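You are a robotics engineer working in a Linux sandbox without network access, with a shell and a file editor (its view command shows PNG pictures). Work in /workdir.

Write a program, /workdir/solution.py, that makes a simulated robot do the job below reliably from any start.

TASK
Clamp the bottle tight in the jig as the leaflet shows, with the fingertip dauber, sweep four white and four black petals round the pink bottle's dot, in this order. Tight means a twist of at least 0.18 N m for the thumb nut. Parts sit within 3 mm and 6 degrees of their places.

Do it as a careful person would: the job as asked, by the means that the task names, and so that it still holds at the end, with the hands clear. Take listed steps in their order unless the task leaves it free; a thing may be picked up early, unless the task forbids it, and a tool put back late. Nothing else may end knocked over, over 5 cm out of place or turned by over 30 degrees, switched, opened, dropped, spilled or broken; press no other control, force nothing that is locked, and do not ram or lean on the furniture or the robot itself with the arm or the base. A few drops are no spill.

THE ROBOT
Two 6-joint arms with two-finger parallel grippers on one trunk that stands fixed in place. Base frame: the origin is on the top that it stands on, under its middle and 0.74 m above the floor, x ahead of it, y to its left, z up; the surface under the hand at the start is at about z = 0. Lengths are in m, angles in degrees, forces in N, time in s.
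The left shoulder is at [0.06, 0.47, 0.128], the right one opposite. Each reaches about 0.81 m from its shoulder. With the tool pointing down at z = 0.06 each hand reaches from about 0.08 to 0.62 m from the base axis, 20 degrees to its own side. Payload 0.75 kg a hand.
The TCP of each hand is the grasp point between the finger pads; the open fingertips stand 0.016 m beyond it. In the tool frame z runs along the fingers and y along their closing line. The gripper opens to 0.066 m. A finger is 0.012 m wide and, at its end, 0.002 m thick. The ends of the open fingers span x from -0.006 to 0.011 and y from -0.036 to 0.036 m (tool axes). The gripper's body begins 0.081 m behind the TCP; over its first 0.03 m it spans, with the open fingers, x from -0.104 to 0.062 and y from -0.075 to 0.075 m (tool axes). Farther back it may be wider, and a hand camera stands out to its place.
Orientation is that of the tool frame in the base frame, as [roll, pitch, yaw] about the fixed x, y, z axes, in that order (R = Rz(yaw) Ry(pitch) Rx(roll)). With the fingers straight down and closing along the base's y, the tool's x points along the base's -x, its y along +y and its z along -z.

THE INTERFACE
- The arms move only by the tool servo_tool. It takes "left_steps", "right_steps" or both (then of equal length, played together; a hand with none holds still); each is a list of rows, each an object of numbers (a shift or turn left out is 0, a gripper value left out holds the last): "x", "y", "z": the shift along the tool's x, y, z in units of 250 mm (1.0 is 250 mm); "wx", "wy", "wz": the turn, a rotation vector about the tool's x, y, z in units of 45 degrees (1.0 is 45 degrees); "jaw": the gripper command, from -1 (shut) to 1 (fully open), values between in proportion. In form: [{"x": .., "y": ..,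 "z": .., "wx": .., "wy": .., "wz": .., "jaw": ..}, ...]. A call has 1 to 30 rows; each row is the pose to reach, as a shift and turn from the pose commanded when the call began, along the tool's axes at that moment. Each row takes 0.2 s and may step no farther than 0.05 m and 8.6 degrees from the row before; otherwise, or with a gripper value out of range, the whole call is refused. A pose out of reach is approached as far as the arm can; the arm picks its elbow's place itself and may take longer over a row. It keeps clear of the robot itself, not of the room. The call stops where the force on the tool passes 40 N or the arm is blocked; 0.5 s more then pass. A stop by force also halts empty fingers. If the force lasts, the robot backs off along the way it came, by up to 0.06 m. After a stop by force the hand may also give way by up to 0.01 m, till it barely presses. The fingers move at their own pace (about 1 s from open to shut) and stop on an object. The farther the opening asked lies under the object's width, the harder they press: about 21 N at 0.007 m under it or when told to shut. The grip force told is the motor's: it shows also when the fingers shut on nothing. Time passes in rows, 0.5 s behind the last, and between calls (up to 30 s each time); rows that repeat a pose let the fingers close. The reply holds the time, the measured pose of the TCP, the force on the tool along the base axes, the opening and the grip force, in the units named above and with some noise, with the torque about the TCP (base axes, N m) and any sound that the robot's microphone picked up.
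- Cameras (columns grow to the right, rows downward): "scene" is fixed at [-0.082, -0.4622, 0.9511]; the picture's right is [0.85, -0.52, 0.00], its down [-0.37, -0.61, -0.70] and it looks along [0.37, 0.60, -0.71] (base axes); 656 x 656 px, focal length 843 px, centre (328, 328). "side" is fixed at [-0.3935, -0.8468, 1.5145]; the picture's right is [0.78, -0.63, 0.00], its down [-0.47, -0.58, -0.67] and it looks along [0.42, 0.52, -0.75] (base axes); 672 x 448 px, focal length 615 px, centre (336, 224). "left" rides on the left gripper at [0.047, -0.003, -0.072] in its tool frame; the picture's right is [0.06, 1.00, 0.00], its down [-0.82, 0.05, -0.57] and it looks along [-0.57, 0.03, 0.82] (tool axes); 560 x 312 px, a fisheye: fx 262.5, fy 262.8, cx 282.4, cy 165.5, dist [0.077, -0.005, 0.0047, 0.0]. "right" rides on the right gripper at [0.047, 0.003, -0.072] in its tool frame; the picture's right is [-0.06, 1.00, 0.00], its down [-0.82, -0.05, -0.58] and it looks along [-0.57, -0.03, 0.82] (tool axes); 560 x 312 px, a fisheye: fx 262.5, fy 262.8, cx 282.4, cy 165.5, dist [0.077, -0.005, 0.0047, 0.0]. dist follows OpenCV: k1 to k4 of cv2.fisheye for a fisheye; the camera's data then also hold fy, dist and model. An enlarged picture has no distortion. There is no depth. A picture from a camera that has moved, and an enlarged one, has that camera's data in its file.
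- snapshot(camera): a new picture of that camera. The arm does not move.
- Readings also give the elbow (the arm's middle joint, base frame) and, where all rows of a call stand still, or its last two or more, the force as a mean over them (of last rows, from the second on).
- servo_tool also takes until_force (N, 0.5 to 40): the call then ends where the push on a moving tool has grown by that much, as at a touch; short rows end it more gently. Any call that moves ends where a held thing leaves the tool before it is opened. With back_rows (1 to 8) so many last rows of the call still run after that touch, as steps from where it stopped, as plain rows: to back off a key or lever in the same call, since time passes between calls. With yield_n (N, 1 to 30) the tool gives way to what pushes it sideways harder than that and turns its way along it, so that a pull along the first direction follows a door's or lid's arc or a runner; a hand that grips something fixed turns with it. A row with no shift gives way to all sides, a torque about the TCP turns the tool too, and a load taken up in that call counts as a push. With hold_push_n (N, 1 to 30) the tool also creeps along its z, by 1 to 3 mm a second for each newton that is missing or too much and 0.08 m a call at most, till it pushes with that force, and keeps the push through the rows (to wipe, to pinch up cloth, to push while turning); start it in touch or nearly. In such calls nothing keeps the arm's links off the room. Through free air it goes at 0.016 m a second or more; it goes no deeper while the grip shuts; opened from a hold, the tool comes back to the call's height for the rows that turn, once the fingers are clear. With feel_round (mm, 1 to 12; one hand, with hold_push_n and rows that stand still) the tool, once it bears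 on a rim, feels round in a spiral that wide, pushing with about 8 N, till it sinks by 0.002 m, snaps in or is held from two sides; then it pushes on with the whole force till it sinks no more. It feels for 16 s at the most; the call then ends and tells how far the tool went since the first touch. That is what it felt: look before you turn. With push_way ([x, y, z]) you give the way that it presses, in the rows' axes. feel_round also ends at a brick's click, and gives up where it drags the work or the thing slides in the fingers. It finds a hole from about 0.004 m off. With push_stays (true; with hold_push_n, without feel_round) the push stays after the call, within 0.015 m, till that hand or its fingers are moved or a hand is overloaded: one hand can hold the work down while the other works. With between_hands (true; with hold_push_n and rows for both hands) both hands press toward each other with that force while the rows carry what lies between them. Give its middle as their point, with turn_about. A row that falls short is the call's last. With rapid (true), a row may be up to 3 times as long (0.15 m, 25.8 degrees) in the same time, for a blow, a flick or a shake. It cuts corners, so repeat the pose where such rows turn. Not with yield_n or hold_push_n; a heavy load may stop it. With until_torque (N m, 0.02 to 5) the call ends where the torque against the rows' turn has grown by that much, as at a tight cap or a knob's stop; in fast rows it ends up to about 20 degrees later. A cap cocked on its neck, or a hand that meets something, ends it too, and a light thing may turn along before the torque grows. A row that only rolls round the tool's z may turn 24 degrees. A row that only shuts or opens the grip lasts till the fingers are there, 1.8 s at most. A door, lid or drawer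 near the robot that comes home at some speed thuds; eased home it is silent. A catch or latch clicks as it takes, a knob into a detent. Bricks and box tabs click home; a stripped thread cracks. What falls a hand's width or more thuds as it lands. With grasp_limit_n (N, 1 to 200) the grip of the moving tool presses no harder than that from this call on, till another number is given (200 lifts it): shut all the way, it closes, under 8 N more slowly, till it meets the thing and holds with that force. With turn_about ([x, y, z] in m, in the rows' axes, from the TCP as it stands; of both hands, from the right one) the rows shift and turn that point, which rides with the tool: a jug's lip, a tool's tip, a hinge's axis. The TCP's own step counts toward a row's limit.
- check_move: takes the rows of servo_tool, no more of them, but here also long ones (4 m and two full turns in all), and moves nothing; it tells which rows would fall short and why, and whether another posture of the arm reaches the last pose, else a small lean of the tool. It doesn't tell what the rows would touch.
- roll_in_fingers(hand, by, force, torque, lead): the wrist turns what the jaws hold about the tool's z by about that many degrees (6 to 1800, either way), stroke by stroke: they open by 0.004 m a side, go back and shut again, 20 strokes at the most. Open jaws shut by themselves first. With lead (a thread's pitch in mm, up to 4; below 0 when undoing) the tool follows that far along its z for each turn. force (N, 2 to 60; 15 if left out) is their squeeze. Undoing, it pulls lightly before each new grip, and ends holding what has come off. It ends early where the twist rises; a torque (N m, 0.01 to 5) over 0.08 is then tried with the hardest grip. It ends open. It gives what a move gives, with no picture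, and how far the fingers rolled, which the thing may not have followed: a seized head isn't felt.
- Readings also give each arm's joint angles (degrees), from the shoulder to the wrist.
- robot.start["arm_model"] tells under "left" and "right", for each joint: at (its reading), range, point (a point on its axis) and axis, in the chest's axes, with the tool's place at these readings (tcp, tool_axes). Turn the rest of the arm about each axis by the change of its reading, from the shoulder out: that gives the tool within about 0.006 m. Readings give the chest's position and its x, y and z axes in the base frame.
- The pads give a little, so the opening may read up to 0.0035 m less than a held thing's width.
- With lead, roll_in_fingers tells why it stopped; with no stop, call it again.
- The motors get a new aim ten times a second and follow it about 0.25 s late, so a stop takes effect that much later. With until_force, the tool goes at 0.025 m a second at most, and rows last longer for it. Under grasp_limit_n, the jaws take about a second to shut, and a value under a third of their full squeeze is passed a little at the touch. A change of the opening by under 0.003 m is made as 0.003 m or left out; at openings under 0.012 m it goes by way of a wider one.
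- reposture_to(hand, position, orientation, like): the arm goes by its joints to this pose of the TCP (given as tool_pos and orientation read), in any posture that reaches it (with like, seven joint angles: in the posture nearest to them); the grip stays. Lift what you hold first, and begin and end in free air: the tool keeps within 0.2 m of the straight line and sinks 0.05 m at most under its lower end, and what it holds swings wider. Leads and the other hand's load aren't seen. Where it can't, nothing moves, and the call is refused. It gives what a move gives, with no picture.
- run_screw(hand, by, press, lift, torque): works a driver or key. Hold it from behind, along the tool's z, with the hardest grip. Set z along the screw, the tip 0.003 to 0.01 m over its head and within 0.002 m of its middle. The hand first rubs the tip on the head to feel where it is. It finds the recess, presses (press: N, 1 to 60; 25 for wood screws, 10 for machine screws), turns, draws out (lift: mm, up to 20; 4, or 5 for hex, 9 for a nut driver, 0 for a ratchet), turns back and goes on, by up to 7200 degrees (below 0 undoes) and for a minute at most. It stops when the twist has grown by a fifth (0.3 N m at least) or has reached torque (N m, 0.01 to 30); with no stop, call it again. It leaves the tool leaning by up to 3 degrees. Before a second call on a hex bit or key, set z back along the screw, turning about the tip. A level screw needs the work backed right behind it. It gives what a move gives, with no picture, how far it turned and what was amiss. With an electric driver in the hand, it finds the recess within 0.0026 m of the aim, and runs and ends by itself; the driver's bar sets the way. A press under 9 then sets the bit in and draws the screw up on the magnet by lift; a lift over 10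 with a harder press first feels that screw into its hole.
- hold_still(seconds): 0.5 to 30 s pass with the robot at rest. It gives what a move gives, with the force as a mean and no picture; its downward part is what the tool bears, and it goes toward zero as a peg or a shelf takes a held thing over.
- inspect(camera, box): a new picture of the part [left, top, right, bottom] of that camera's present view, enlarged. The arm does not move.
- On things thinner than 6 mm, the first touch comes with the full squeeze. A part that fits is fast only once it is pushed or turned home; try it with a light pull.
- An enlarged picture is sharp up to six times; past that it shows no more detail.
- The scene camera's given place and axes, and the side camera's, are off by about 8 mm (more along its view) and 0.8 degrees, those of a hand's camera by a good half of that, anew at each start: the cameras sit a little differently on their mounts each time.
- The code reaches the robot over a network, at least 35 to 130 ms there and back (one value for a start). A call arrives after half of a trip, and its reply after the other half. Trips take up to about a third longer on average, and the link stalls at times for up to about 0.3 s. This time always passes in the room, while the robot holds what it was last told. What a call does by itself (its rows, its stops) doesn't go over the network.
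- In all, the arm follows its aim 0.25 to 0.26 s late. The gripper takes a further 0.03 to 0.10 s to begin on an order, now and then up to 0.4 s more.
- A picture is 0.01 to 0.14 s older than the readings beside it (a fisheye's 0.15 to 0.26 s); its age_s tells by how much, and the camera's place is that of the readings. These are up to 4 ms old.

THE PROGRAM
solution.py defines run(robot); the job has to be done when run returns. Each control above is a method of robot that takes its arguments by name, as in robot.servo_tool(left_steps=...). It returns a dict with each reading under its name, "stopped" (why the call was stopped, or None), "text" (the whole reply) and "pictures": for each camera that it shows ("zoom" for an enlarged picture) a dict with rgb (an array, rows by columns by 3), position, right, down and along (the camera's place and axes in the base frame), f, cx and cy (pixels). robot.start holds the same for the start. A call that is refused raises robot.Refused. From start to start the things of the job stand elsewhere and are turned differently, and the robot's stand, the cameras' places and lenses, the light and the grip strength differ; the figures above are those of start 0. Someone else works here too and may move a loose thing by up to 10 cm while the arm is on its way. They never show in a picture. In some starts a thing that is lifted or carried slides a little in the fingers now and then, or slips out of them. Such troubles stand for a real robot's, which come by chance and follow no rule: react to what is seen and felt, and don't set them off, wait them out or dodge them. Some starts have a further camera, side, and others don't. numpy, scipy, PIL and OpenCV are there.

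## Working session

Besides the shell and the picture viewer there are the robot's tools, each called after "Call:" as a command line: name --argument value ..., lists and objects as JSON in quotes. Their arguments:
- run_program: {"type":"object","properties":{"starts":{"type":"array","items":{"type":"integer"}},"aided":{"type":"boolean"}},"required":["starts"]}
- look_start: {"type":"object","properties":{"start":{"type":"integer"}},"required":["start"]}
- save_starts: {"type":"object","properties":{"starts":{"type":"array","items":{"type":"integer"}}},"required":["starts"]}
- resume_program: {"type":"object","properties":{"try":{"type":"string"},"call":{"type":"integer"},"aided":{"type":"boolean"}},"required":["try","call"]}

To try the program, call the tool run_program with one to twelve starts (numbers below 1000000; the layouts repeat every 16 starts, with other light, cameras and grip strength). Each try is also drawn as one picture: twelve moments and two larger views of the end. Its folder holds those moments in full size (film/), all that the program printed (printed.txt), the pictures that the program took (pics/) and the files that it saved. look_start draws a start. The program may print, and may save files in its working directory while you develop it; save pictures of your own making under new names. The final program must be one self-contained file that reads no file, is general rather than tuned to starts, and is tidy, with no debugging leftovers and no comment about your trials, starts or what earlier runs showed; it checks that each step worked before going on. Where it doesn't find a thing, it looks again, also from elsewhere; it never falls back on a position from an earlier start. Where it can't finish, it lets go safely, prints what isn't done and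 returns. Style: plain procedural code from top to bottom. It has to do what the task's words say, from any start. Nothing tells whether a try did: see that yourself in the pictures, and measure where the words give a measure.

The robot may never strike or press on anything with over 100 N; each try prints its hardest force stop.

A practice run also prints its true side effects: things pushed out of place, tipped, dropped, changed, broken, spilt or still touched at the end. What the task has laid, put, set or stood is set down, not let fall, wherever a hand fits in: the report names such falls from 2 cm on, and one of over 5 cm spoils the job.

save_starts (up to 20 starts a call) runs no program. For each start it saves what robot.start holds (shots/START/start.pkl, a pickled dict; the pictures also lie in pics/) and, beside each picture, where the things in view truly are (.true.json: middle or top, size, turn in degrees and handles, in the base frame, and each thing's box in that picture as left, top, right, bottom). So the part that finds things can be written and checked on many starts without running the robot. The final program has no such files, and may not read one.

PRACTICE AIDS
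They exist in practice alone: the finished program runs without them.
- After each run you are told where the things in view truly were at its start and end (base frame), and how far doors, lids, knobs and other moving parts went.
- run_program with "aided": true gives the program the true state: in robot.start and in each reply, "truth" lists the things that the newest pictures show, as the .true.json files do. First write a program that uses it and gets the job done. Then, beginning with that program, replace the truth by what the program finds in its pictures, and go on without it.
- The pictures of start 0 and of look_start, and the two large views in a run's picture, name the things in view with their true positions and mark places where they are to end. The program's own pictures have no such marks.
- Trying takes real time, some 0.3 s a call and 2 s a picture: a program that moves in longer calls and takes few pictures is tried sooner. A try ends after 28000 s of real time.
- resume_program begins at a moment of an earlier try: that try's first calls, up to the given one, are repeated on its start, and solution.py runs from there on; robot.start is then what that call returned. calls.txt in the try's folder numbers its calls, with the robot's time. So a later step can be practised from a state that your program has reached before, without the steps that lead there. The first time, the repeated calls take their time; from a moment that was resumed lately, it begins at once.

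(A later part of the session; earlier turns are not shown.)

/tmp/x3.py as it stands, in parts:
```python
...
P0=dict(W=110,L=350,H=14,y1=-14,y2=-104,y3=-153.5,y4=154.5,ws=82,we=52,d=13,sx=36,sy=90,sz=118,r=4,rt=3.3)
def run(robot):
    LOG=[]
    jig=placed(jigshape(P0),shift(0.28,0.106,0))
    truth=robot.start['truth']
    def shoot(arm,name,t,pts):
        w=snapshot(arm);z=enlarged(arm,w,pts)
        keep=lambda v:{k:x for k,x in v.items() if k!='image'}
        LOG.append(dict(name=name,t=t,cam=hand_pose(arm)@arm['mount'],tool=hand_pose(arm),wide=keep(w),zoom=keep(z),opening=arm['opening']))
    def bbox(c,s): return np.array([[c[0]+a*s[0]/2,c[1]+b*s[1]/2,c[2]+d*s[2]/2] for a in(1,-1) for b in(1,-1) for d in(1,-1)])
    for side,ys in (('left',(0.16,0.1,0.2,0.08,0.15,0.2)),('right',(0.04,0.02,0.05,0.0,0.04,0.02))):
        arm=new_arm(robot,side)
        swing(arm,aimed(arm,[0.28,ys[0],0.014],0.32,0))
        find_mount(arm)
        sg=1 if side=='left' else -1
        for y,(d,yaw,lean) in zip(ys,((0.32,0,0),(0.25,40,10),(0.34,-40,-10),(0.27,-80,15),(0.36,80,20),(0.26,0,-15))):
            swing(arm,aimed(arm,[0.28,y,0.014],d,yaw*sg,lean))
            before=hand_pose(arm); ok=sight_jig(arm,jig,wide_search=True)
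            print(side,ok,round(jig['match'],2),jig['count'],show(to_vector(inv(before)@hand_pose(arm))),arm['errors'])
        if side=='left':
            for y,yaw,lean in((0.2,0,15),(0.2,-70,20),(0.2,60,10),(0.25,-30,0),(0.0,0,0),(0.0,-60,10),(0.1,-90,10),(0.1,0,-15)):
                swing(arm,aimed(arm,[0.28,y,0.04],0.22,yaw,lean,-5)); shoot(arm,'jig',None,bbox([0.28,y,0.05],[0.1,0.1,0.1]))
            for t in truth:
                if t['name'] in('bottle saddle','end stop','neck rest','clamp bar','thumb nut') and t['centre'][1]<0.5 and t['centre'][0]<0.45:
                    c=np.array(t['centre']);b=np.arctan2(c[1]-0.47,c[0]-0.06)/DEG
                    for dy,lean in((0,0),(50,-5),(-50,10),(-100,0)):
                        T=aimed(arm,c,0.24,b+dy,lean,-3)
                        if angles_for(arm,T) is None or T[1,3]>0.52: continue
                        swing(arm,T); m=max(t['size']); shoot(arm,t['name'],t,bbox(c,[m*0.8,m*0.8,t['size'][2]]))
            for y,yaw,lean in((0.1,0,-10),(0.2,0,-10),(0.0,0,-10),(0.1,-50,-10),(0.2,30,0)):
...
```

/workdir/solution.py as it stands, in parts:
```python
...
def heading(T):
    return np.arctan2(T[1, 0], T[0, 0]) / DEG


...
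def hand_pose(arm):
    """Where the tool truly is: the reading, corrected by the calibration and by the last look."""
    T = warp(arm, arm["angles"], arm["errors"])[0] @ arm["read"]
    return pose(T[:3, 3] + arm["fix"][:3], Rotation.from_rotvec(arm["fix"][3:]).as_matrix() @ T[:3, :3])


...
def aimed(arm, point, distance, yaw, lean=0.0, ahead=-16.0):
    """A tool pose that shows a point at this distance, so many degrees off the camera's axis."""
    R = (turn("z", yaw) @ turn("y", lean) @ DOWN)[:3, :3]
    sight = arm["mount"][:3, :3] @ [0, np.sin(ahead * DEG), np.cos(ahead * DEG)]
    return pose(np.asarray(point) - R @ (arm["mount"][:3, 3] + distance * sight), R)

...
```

View /tmp/a.png

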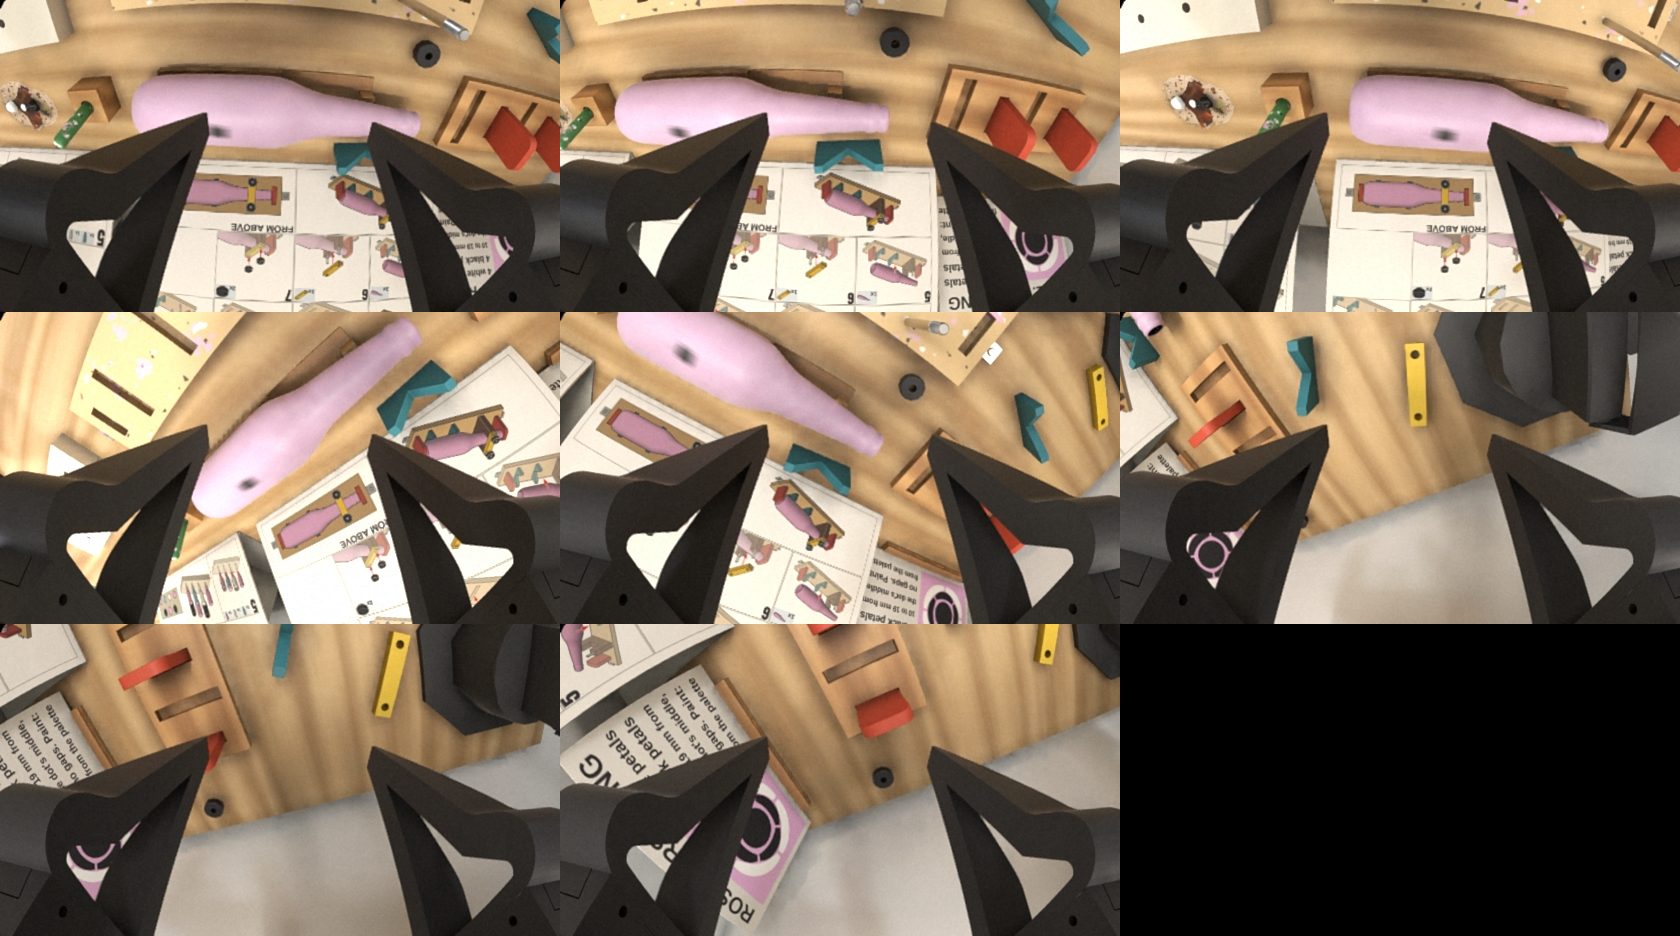

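```bash
cd /workdir; python3 - <<'E'
s=open('/tmp/x3.py').read()
s=s.replace("""        swing(arm,aimed(arm,[0.28,ys[0],0.014],0.32,0))
""","""        swing(arm,aimed(arm,[0.28,ys[0],0.014],0.32,0) if side=='left' else aimed(arm,[0.28,0,0.014],0.3,60,0))
""")
s=s.replace("""zip(ys,((0.32,0,0),(0.25,40,10),(0.34,-40,-10),(0.27,-80,15),(0.36,80,20),(0.26,0,-15))):""","""zip(ys,((0.32,0,0),(0.25,40,10),(0.34,-40,-10),(0.27,-80,15),(0.36,80,20),(0.26,0,-15)) if side=='left' else ((0.3,-60,-5),(0.22,-20,0),(0.28,-90,-10),(0.22,20,0),(0.3,-120,-10),(0.2,-70,-20))):""")
s=s.replace("def run(robot):","""_sw=swing
def swing(arm,T,**k):
    try:
        r=_sw(arm,T,**k)
        if r['stopped']: print('STOP',r['stopped'],T[:3,3],hand_pose(arm)[:3,3],heading(T))
    except Failed as e: print(e,T[:3,3])
def run(robot):""")
s=s.replace("0.22,yaw,lean,-5)","0.25,yaw,lean,-5)")
open('/tmp/x3.py','w').write(s)
E
cat src/[a-d]_*.py /tmp/x3.py > solution.py
```

```text
(no output)
```

Call:
run_program --starts '[0,2]' --aided true

```text
start 0: the program ran to its end; ended at 237 s after 177 calls; force stops 0; side effects: none; picture: runs/008_start0/film.png
truly, at the start (base frame, m): bottle saddle middle [0.499, 0.213, 0.023], turned 6.0 degrees; end stop middle [0.43, 0.485, 0.043], turned -90.0 degrees; bottle saddle middle [0.304, 0.399, 0.023], turned 152.0 degrees; end stop middle [0.43, 0.385, 0.043], turned -90.0 degrees; neck rest middle [0.177, 0.31, 0.037], turned -140.0 degrees; clamp bar middle [0.203, 0.471, 0.007], turned 158.0 degrees; pink bottle middle [0.43, 0.1, 0.04], turned 0.0 degrees; thumb nut middle [0.361, 0.246, 0.009], turned -58.0 degrees; thumb nut middle [0.463, 0.581, 0.009], turned -14.0 degrees; fingertip dauber middle [0.432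, -0.125, 0.05], turned -90.0 degrees; drying rack middle [0.28, -0.285, 0.014], turned -90.0 degrees; resin palette middle [0.445, -0.273, 0.008], turned 82.0 degrees; drying rack leaflet middle [0.624, -0.335, 0.133], turned -90.0 degrees
truly, at the end (base frame, m): bottle saddle middle [0.499, 0.213, 0.023], turned 6.0 degrees; end stop middle [0.43, 0.485, 0.043], turned -90.0 degrees; bottle saddle middle [0.304, 0.399, 0.023], turned 152.0 degrees; end stop middle [0.43, 0.385, 0.043], turned -90.0 degrees; neck rest middle [0.177, 0.31, 0.037], turned -140.0 degrees; clamp bar middle [0.203, 0.471, 0.007], turned 158.0 degrees; pink bottle middle [0.43, 0.1, 0.04], turned 0.0 degrees; thumb nut middle [0.361, 0.246, 0.009], turned -58.0 degrees; thumb nut middle [0.463, 0.581, 0.009], turned -14.0 degrees; fingertip dauber middle [0.432, -0.125, 0.05], turned -90.0 degrees; resin palette middle [0.445, -0.273, 0.008], turned 82.0 degrees; drying rack middle [0.28, -0.285, 0.014], turned -90.0 degrees; drying rack leaflet middle [0.624, -0.335, 0.133], turned -90.0 degrees; jig leaflet middle [0.629, 0.128, 0.133], turned -89.0 degrees
left True 0.94 576 [ 3.05 -7.41  2.5   3.    1.16  0.18] [-0.17  0.03  0.31  2.43 -2.62 -0.34  0.    0.04  0.03 -0.01 -0.04  2.83 -0.07]
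left True 0.97 414 [-1.94 -0.16 -2.06  0.09  0.43  0.11] [-0.94  0.32  0.45  2.86 -2.45 -1.22 -0.09  0.04  0.01 -0.25 -1.21  1.08 -0.03]
left True 0.98 510 [ 0.93 -2.21  0.06 -0.23 -0.3  -0.1 ] [-1.64 -0.22  0.88  2.68 -2.5  -1.79 -0.05  0.03 -0.03 -0.9  -5.61 -3.46 -0.15]
left True 1.0 401 [ 0.1  -0.79  0.72  0.01 -0.11 -0.04] [-1.47  0.32  0.42  2.77 -2.44 -1.57 -0.07  0.02 -0.11 -0.8  -5.74 -1.11 -0.2 ]
left True 0.98 444 [ 0.46  0.21  0.24 -0.16 -0.1   0.01] [-1.33  0.27  0.58  2.73 -2.27 -1.44 -0.07 -0.03 -0.27 -0.76 -4.86 -1.51 -0.34]
left True 0.95 682 [-0.84 -0.17 -0.14  0.02 -0.13 -0.07] [-1.18  0.3   0.13  2.74 -2.12 -1.23 -0.07  0.04 -0.72 -0.81 -3.96 -0.95 -0.93]
STOP stopped in row 20 (left hand): the arm was blocked (upper arm on something outside); the commanded pose is now the measured one [0.13 0.37 0.16] [0.17 0.36 0.16] 126.17613805695954
STOP stopped in row 4 (left hand): the arm was blocked (upper arm on something outside); the commanded pose is now the measured one [0.09 0.31 0.15] [0.17 0.36 0.16] 176.17613805695953
STOP stopped in row 6 (left hand): the arm was blocked (upper arm on something outside); the commanded pose is now the measured one [0.15 0.4  0.12] [0.15 0.45 0.12] -129.59933674420785
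right True 0.99 600 [ -4.5  -11.06   4.44   4.83   0.97  -3.7 ] [ 0.69  0.41 -0.07 -4.73  1.06 -3.19  0.03 -0.01 -0.01  0.02  3.14  4.74  0.04]
right True 1.0 494 [-0.37 -0.06  0.26  0.06  0.06  0.02] [ 0.54  0.19 -0.14 -4.73  1.17 -3.33  0.07 -0.02 -0.02  0.04  2.18  5.27  0.03]
right True 0.99 601 [ 0.37  0.26  0.57  0.01  0.01 -0.01] [ 0.58  0.15  0.09 -4.75  0.92 -3.32  0.04  0.05 -0.04  0.07  2.69  5.94 -0.  ]
right True 0.98 491 [-0.19 -0.06  0.16  0.02 -0.04  0.04] [ 0.48  0.21  0.12 -4.78  0.96 -3.37  0.04  0.01 -0.25  0.04  1.83  5.96 -0.  ]
right True 0.98 639 [-0.26 -0.37 -0.07 -0.06  0.06 -0.05] [ 0.82  0.05  0.08 -4.81  0.99 -3.08  0.06  0.03 -0.19  0.09  4.58  5.15 -0.03]
right True 0.97 624 [ 1.05 -0.22  0.24 -0.09 -0.02  0.  ] [ 1.03 -0.22  0.69 -4.77  0.69 -2.91  0.04  0.04 -0.07  0.1   7.06  5.46  0.01]

start 2: the program ran to its end; ended at 235 s after 177 calls; force stops 0; side effects: none; picture: runs/008_start2/film.png
truly, at the start (base frame, m): bottle saddle middle [0.284, 0.468, 0.023], turned 129.0 degrees; end stop middle [0.43, 0.485, 0.043], turned -90.0 degrees; bottle saddle middle [0.357, 0.154, 0.023], turned 157.0 degrees; end stop middle [0.43, 0.385, 0.043], turned -90.0 degrees; neck rest middle [0.202, 0.376, 0.037], turned 78.0 degrees; clamp bar middle [0.388, 0.556, 0.007], turned -24.0 degrees; pink bottle middle [0.43, 0.1, 0.04], turned 0.0 degrees; thumb nut middle [0.339, 0.364, 0.009], turned 77.0 degrees; thumb nut middle [0.318, 0.53, 0.009], turned -18.0 degrees; fingertip dauber middle [0.432, -0.125, 0.05], turned -90.0 degrees; drying rack middle [0.28, -0.285, 0.014], turned -90.0 degrees; resin palette middle [0.442, -0.254, 0.008], turned 99.0 degrees; drying rack leaflet middle [0.624, -0.335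, 0.133], turned -90.0 degrees
truly, at the end (base frame, m): bottle saddle middle [0.284, 0.468, 0.023], turned 129.0 degrees; end stop middle [0.43, 0.485, 0.043], turned -90.0 degrees; bottle saddle middle [0.357, 0.154, 0.023], turned 157.0 degrees; end stop middle [0.43, 0.385, 0.043], turned -90.0 degrees; neck rest middle [0.202, 0.376, 0.037], turned 78.0 degrees; clamp bar middle [0.388, 0.556, 0.007], turned -24.0 degrees; pink bottle middle [0.43, 0.1, 0.04], turned 0.0 degrees; thumb nut middle [0.339, 0.364, 0.009], turned 77.0 degrees; thumb nut middle [0.318, 0.53, 0.009], turned -18.0 degrees; fingertip dauber middle [0.432, -0.125, 0.05], turned -90.0 degrees; resin palette middle [0.442, -0.254, 0.008], turned 99.0 degrees; drying rack middle [0.28, -0.285, 0.014], turned -90.0 degrees; drying rack leaflet middle [0.624, -0.335, 0.133], turned -90.0 degrees; jig leaflet middle [0.634, 0.118, 0.133], turned -90.0 degrees
left True 0.89 592 [ 0.97 -3.83  3.13  2.31  2.89 -1.36] [-1.08  0.19  0.26  3.63 -1.36  0.44  0.01  0.04  0.03 -0.01  2.44  2.53 -0.04]
left True 0.98 403 [-1.1  -0.61 -1.79 -0.16  0.49  0.06] [-1.26  0.17  0.46  4.14 -1.12  0.19 -0.04  0.05 -0.11 -0.19  5.32  1.49 -0.04]
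left True 0.97 567 [ 0.8  -2.34 -0.95 -0.21 -0.28 -0.04] [-1.97 -0.07  0.63  3.97 -1.06 -0.46 -0.   -0.   -0.16 -0.73  0.03 -1.7  -0.08]
left True 1.0 400 [ 0.31 -0.74  0.15 -0.05 -0.2  -0.03] [-1.79  0.52  0.25  4.03 -1.06 -0.25 -0.05 -0.02 -0.21 -0.59 -0.02  0.61 -0.12]
left True 0.99 442 [ 0.48  0.97  0.43  0.01 -0.14  0.01] [-1.79  0.04  0.73  3.9  -1.   -0.26 -0.02 -0.05 -0.33 -0.57  0.1  -1.51 -0.37]
left True 0.95 682 [-0.26 -0.32  0.03  0.01 -0.1  -0.04] [-1.72  0.18  0.56  3.88 -0.93 -0.15 -0.03 -0.06 -0.59 -0.59  0.2  -1.09 -0.91]
STOP stopped in row 19 (left hand): the arm was blocked (upper arm on something outside); the commanded pose is now the measured one [0.13 0.41 0.17] [0.15 0.41 0.16] 146.4965630175858
STOP stopped in row 4 (left hand): the arm was blocked (upper arm on something outside); the commanded pose is now the measured one [0.11 0.34 0.17] [0.15 0.41 0.16] -163.5034369824142
right True 0.99 694 [-2.78  0.72 -3.16 -1.91 -1.1  -1.21] [-0.32 -0.14 -0.16  1.77 -0.89 -1.43 -0.01 -0.02  0.   -0.01  2.55 -1.87 -0.01]
right True 1.0 466 [-0.19  0.2   1.17 -0.02  0.05 -0.05] [-0.32 -0.63 -0.43  1.81 -0.86 -1.48  0.1  -0.06  0.08  0.28  2.39 -2.86 -0.05]
right True 0.99 601 [ 1.24  1.03  1.11  0.17  0.   -0.06] [-0.65 -1.04  0.29  1.72 -1.56 -1.9   0.05  0.12  0.18  0.38 -0.    0.24 -0.06]
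right True 0.99 490 [-0.14 -0.16  0.54 -0.04 -0.07  0.07] [-0.71 -0.87  0.23  1.69 -1.5  -1.9   0.07  0.03 -0.13  0.54 -1.1  -0.76 -0.07]
right True 0.98 712 [ 0.71  0.54  0.09  0.1   0.18 -0.06] [-1.08 -0.47 -0.06  1.57 -1.24 -2.31  0.05 -0.04  0.22  0.53 -5.03 -0.29 -0.23]
right True 0.97 609 [ 0.39  0.29  0.35  0.01 -0.08 -0.11] [-0.89 -0.38  0.12  1.49 -1.38 -2.2   0.02 -0.03  0.19  0.33 -4.01 -0.69 -0.36]
```

```bash
cd /workdir; ls; ls runs; cat src/a_geom.py src/b_shapes.py
```

```text
dev.py
dev_vis.py
mont.py
pics
runs
shots
solution.py
src
start0
001_start0
003_start0
004_start0
004_start3
004_start5
005_start0
005_start1
006_start0
006_start1
007_start0
007_start2
008_start0
008_start2
import cv2
import numpy as np
from scipy.optimize import least_squares
from scipy.spatial import ConvexHull
from scipy.spatial.transform import Rotation

MM = 0.001
DEG = np.pi / 180


# ---------------------------------------------------------------- poses (4 x 4 matrices)

def pose(p=(0, 0, 0), R=np.eye(3)):
    T = np.eye(4)
    T[:3, :3], T[:3, 3] = R, p
    return T


def shift(x=0.0, y=0.0, z=0.0):
    return pose((x, y, z))


def turn(axis, degrees):
    return pose(R=Rotation.from_euler(axis, degrees, degrees=True).as_matrix())


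def inv(T):
    return pose(-T[:3, :3].T @ T[:3, 3], T[:3, :3].T)


def carry(T, points):
    return np.asarray(points) @ T[:3, :3].T + T[:3, 3]


def from_vector(v):
    return pose(v[:3], Rotation.from_rotvec(v[3:]).as_matrix())


def to_vector(T):
    return np.r_[T[:3, 3], Rotation.from_matrix(T[:3, :3]).as_rotvec()]


def unit(v):
    return v / np.maximum(np.linalg.norm(v, axis=-1, keepdims=True), 1e-12)


def heading(T):
    return np.arctan2(T[1, 0], T[0, 0]) / DEG


def wrap(degrees, period=360):
    return (degrees + period / 2) % period - period / 2


def spread(mm, degrees):
    """Six standard deviations of a pose, from millimetres and degrees (one figure or three each)."""
    return np.r_[np.ones(3) * mm * MM, np.ones(3) * degrees * DEG]


# ---------------------------------------------------------------- shapes (built from millimetres)

def stroke(a, b, pitch=2.0):
    """Points along a straight edge, each with the edge's direction."""
    a, b = np.array(a, float), np.array(b, float)
    length = np.linalg.norm(b - a)
    trim = min(1.0 / length, 0.3)
    s = np.linspace(trim, 1 - trim, max(1, int(length / pitch)))[:, None]
    return np.c_[(a + s * (b - a)) * MM, np.tile((b - a) / length, (len(s), 1))]


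def polygon(corners, pitch=2.0):
    return np.concatenate([stroke(a, b, pitch) for a, b in zip(corners, np.roll(corners, -1, 0))])


def rectangle(y, width, depth, z, pitch=2.0):
    return polygon([(a * width / 2, y + b * depth / 2, z) for a, b in ((1, 1), (-1, 1), (-1, -1), (1, -1))], pitch)


def ring(x, y, z, radius, count=24):
    a = np.arange(count) * 2 * np.pi / count
    return np.c_[np.c_[x + radius * np.cos(a), y + radius * np.sin(a), z + 0 * a] * MM, -np.sin(a), np.cos(a), 0 * a]


def plate_edges(profile, thickness, smooth=()):
    """Edges of an upright plate with this (x, z) profile; smooth corners have no edge across."""
    half = thickness / 2
    faces = [polygon([(x, y, z) for x, z in profile]) for y in (half, -half)]
    return faces + [stroke((x, -half, z), (x, half, z), 1.0) for k, (x, z) in enumerate(profile) if k not in smooth]


def solid(points, grow=-0.25):
    """The face planes of the points' convex hull, moved outward by grow."""
    planes = np.unique(np.round(ConvexHull(np.array(points, float)).equations, 5), axis=0)
    return np.c_[planes[:, :3], (planes[:, 3] - grow) * MM]


def block(xs, ys, zs, grow=-0.25):
    return solid([(x, y, z) for x in xs for y in ys for z in zs], grow)


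def slab(profile, thickness):
    return solid([(x, y, z) for x, z in profile for y in (thickness / 2, -thickness / 2)])


def turned(origin, axis, profile, grow=-0.4):
    """The convex solid of a (length, radius) profile turned round an axis."""
    u = np.array([1.0, 0, 0])
    v = np.cross(axis, u)
    return solid([np.array(origin) + s * np.array(axis) + r * (u * np.cos(a) + v * np.sin(a))
                  for s, r in profile for a in np.arange(12) * np.pi / 6], grow)


def lathe(origin, axis, profile, pitch=2.0):
    """Samples of a (length, radius) profile, from which a round part's contour is worked out."""
    lengths, radii = np.array(profile, float).T
    s = np.arange(lengths[0] + 0.5, lengths[-1], pitch)
    slope = np.interp(s + 0.5, lengths, radii) - np.interp(s - 0.5, lengths, radii)
    return np.array(origin) * MM, np.array(axis, float), s * MM, np.interp(s, lengths, radii) * MM, slope


def shape(edges, solids, lathes=()):
    return {"edges": np.concatenate([np.zeros((0, 6))] + list(edges)), "solids": solids, "lathes": lathes}
```

```bash
cd /workdir; cat src/c_vision.py
```

```text
# ---------------------------------------------------------------- pictures and edge fitting

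def prepare(picture):
    """A picture's lens data, with a smoothed copy in which edges count by their contrast."""
    view = dict(picture)
    view["image"] = cv2.GaussianBlur(np.log(picture["rgb"].astype(np.float32) + 20), (0, 0), 0.7)
    view["told"] = pose(picture["position"],
                        Rotation.from_matrix(np.c_[picture["right"], picture["down"], picture["along"]]).as_matrix())
    return view


def project(view, points):
    """Pixels of points given in the camera's frame."""
    x, y, z = points[..., 0], points[..., 1], points[..., 2]
    if view.get("model") == "fisheye":
        r = np.maximum(np.hypot(x, y), 1e-9)
        angle = np.minimum(np.arctan2(r, z), 1.5)
        scale = angle * np.polyval(np.r_[view["dist"][::-1], 1], angle ** 2) / r
    else:
        scale = 1 / np.maximum(z, 1e-3)
    return np.stack([view["cx"] + view["f"] * x * scale, view["cy"] + view.get("fy", view["f"]) * y * scale], -1)


def rays(view, pixels):
    """Unit directions of pixels in the camera's frame."""
    xy = (np.asarray(pixels, float) - [view["cx"], view["cy"]]) / [view["f"], view.get("fy", view["f"])]
    if view.get("model") != "fisheye":
        return unit(np.concatenate([xy, np.ones_like(xy[..., :1])], -1))
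    table = np.linspace(0, 1.5, 300)
    angle = np.interp(np.linalg.norm(xy, axis=-1, keepdims=True),
                      table * np.polyval(np.r_[view["dist"][::-1], 1], table ** 2), table)
    return np.concatenate([unit(xy) * np.sin(angle), np.cos(angle)], -1)


def on_level(view, camera, pixels, z):
    """Where the rays through these pixels meet the level plane at height z."""
    ways = rays(view, pixels) @ camera[:3, :3].T
    return camera[:3, 3] + ways * (z - camera[2, 3]) / np.minimum(ways[..., 2:], -1e-3)


def in_frame(view, pixels, margin=3):
    rows, columns = view["rgb"].shape[:2]
    return ((pixels >= margin) & (pixels <= [columns - 1 - margin, rows - 1 - margin])).all(-1)


def sample(image, pixels):
    flat = pixels.reshape(len(pixels), -1, 2).astype(np.float32)
    values = cv2.remap(image, flat, None, cv2.INTER_LINEAR, borderMode=cv2.BORDER_REPLICATE)
    return values.reshape(pixels.shape[:-1] + image.shape[2:])


def hidden(eye, points, things):
    """Which points lie behind a solid of these things, seen from the eye."""
    covered = np.zeros(len(points), bool)
    for thing in things:
        back = inv(thing["pose"])
        start, ends = carry(back, eye), carry(back, points)
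        for planes in thing["shape"]["solids"]:
            gap = planes[:, :3] @ start + planes[:, 3]
            rate = (ends - start) @ planes[:, :3].T
            crossing = -gap / np.where(np.abs(rate) < 1e-12, 1e-12, rate)
            enter = np.where(rate < 0, crossing, 0).max(1)
            leave = np.where(rate >= 0, crossing, 1).min(1)
            covered |= enter < leave
    return covered


def outline(thing, eye):
    """Points and directions, in the thing's frame, of its edges and of its round parts' contours."""
    eye = carry(inv(thing["pose"]), eye)
    rows = [thing["shape"]["edges"]]
    for origin, axis, s, r, slope in thing["shape"]["lathes"]:
        along = (eye - origin) @ axis
        across = eye - origin - along * axis
        toward, aside = unit(across), np.cross(axis, unit(across))
        cosine = (r + slope * (along - s)) / max(np.linalg.norm(across), 1e-6)
        seen = np.abs(cosine) < 0.95
        for side in (1, -1):
            out = np.outer(cosine[seen], toward) + side * np.outer(np.sqrt(1 - cosine[seen] ** 2), aside)
            points = origin + np.outer(s[seen], axis) + r[seen, None] * out
            rows.append(np.c_[points, unit(np.cross(out - np.outer(slope[seen], axis), eye - points))])
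    return np.concatenate(rows)


def traces(view, relative, edges):
    """Pixels and unit normals of edge points; relative is their thing's pose in the camera's frame."""
    points = carry(relative, edges[:, :3])
    pixels = project(view, points)
    along = project(view, points + 1e-4 * edges[:, 3:] @ relative[:3, :3].T) - pixels
    return pixels, unit(along[:, ::-1] * [1, -1])


def visible_edges(view, camera, thing, blockers):
    edges = outline(thing, camera[:3, 3])
    points = carry(thing["pose"], edges[:, :3])
    sight = unit(points - camera[:3, 3])
    keep = in_frame(view, project(view, carry(inv(camera), points))) & (sight @ camera[:3, 2] > 0.3)
    keep &= np.abs((sight * (edges[:, 3:] @ thing["pose"][:3, :3].T)).sum(1)) < 0.995
    edges, points = edges[keep], points[keep]
    return edges[~hidden(camera[:3, 3], points, [thing] + [b for b in blockers if b is not thing])]


def nearest_steps(view, pixels, normals, reach):
    """For each point, the distance along its normal to the likeliest colour step, and its strength."""
    offsets = np.arange(-reach - 1.5, reach + 1.6, 0.5)
    tangents = normals[:, ::-1] * [1, -1]
    lines = pixels[:, None] + offsets[:, None] * normals[:, None]
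    profile = sum(sample(view["image"], lines + k * tangents[:, None]) for k in (-2, -1, 0, 1, 2)) / 5
    slope = np.linalg.norm(profile[:, 4:] - profile[:, :-4], axis=-1)
    middle, before, after = slope[:, 1:-1], slope[:, :-2], slope[:, 2:]
    places = offsets[3:-3] + 0.25 * (after - before) / np.maximum(2 * middle - before - after, 1e-6)
    peaks = (middle >= before) & (middle > after)
    merit = np.where(peaks, np.sqrt(np.minimum(middle, 0.8)) * np.exp(-0.5 * (offsets[3:-3] / (0.8 * reach)) ** 2), 0)
    best = merit.argmax(1)[:, None]
    strength = np.take_along_axis(np.where(peaks, middle, 0), best, 1)[:, 0]
    return np.where(strength > 0, np.take_along_axis(places, best, 1)[:, 0], 0), strength


def edge_rates(view, relative, edges, normals):
    """How far the edge points move along their normals as their thing shifts and turns in its own frame."""
    points = carry(relative, edges[:, :3])
    base = project(view, points)
    push = np.stack([((project(view, points + 1e-5 * axis) - base) * normals).sum(1) / 1e-5
                     for axis in relative[:3, :3].T], 1)
    return np.c_[push, np.cross(edges[:, :3], push)]


def transfer(T):
    """Carries a small shift and turn from the frame at T to the frame that T is given in."""
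    A = np.zeros((6, 6))
    A[:3, :3] = A[3:, 3:] = T[:3, :3]
    A[:3, 3:] = np.cross(T[:3, 3], T[:3, :3].T).T
    return A


def fit(views, camera, things, blockers=(), doubt=None, reaches=(8, 5, 3, 2, 2)):
    """Moves the camera and the things until the things' edges lie on the pictures' colour steps.

    The views share one camera. doubt is the covariance of its pose (None: it is fixed); a thing's
    "spread" tells how far it may be from its "guess". Each thing gets a new "pose", its "match"
    (the share of its edges that were found) and their "count". Returns the camera's pose.
    """
    first, size = camera, 6 * (len(things) + 1)
    finest = min(view["f"] for view in views)
    for reach in reaches:
        found = []
        for view in views:
            span = min(reach * (view["f"] / finest if reach > 2 else 1), 30)
            for k, thing in enumerate(things):
                edges = visible_edges(view, camera, thing, list(things) + list(blockers))
                if len(edges):
                    pixels, normals = traces(view, inv(camera) @ thing["pose"], edges)
                    offsets, strength = nearest_steps(view, pixels, normals, span)
                    crowding = np.minimum(1, view["f"] / 400) if len(views) > 1 else 1
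                    found.append((view, k, edges, normals, pixels + offsets[:, None] * normals,
                                  crowding * np.clip((strength - 0.04) / 0.15, 0, 1), span))
        for _ in range(3):
            H, g = np.zeros((size, size)), np.zeros(size)
            H[:6, :6] = np.linalg.inv(np.eye(6) * 1e-14 + (0 if doubt is None else doubt))
            g[:6] = -H[:6, :6] @ to_vector(inv(first) @ camera)
            for k, thing in enumerate(things):
                own = slice(6 * k + 6, 6 * k + 12)
                H[own, own] = np.diag(1 / (thing["spread"] ** 2 + 1e-14))
                g[own] = -H[own, own] @ to_vector(inv(thing["guess"]) @ thing["pose"])
                thing["count"], thing["hits"] = 0, 0
            for view, k, edges, normals, targets, trust, span in found:
                relative = inv(camera) @ things[k]["pose"]
                miss = ((targets - project(view, carry(relative, edges[:, :3]))) * normals).sum(1)
                scale = max(0.35 * span, 0.7)
                weight = trust / (1 + (miss / scale) ** 2) ** 2 / (2 * scale) ** 2
                J = np.zeros((len(edges), size))
                J[:, 6 * k + 6:6 * k + 12] = edge_rates(view, relative, edges, normals)
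                J[:, :6] = -J[:, 6 * k + 6:6 * k + 12] @ transfer(inv(relative))
                H += J.T @ (J * weight[:, None])
                g += J.T @ (weight * miss)
                things[k]["count"] += len(edges)
                things[k]["hits"] += ((trust > 0.1) & (np.abs(miss) < 1.2 + 0.0008 * view["f"])).sum()
            step = np.linalg.solve(H, g)
            camera = camera @ from_vector(step[:6])
            for k, thing in enumerate(things):
                thing["pose"] = thing["pose"] @ from_vector(step[6 * k + 6:6 * k + 12])
    for thing in things:
        thing["match"] = thing["hits"] / max(thing["count"], 1)
    views[0]["doubt"] = np.linalg.inv(H)[:6, :6]
    return camera


def edge_maps(view, slack):
    """For eight edge directions, how strong an edge of that direction lies within slack pixels."""
    dx, dy = (cv2.Sobel(view["image"], cv2.CV_32F, *order) / 4 for order in ((1, 0), (0, 1)))
    total = np.sqrt((dx ** 2 + dy ** 2).sum(-1)) + 1e-6
    disc = cv2.getStructuringElement(cv2.MORPH_ELLIPSE, (2 * slack + 1, 2 * slack + 1))
    maps = []
    for angle in np.arange(8) * np.pi / 8:
        part = np.linalg.norm(dx * np.cos(angle) + dy * np.sin(angle), axis=-1) / total
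        strength = (np.clip((total - 0.06) / 0.25, 0, 1) * part ** 10).astype(np.float32)
        maps.append(cv2.GaussianBlur(cv2.dilate(strength, disc), (0, 0), 0.5 * slack + 0.3))
    return np.stack(maps)


def agreement(view, maps, relatives, edges):
    """Mean edge strength under a thing's edges, for many poses of it in the camera's frame."""
    points = np.einsum("kij,nj->kni", relatives[:, :3, :3], edges[:, :3]) + relatives[:, None, :3, 3]
    pixels = project(view, points)
    along = project(view, points + 1e-3 * np.einsum("kij,nj->kni", relatives[:, :3, :3], edges[:, 3:])) - pixels
    bins = np.round(np.arctan2(-along[..., 0], along[..., 1]) * 8 / np.pi).astype(int) % 8
    inside = in_frame(view, pixels, 1)
    u, v = np.round(np.where(inside[..., None], pixels, 0)).astype(int).transpose(2, 0, 1)
    return np.where(inside, maps[bins, v, u], 0.15).mean(1)


def scatter(T, covariance, count, rng):
    """Poses drawn at random round T, with this covariance in T's own frame."""
    steps = rng.multivariate_normal(np.zeros(6), covariance, count, method="eigh")
    moves = np.tile(np.eye(4), (count, 1, 1))
    moves[:, :3, :3], moves[:, :3, 3] = Rotation.from_rotvec(steps[:, 3:]).as_matrix(), steps[:, :3]
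    return T @ moves


def search(view, camera, thing, blockers, covariance, count=2500):
    """The pose of a thing that suits the picture's edges best, within a covariance round its pose."""
    edges = visible_edges(view, camera, thing, blockers)
    if len(edges) < 10:
        return thing["pose"]
    edges = edges[::1 + len(edges) // 160]
    rng = np.random.default_rng(0)
    first = inv(camera) @ thing["pose"]
    precision = np.linalg.inv(covariance + np.eye(6) * 1e-10)
    seeds = first[None]
    for slack, narrowing in ((5, 1.1), (3, 0.35), (2, 0.15), (1, 0.06)):
        tries = np.concatenate([seeds] + [scatter(T, covariance * narrowing ** 2, count // len(seeds), rng)
                                          for T in seeds])
        away = inv(first) @ tries
        away = np.c_[away[:, :3, 3], Rotation.from_matrix(away[:, :3, :3]).as_rotvec()]
        merit = agreement(view, edge_maps(view, slack), tries, edges) - 0.002 * ((away @ precision) * away).sum(1)
        seeds = tries[np.argsort(-merit)[:12]]
    return camera @ seeds[0]


def placed(shape, T, mm=0.0, degrees=0.0):
    """A thing of this shape, believed to be at T within so many millimetres and degrees."""
    return {"shape": shape, "pose": T, "guess": T, "spread": spread(np.array(mm), np.array(degrees))}
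```

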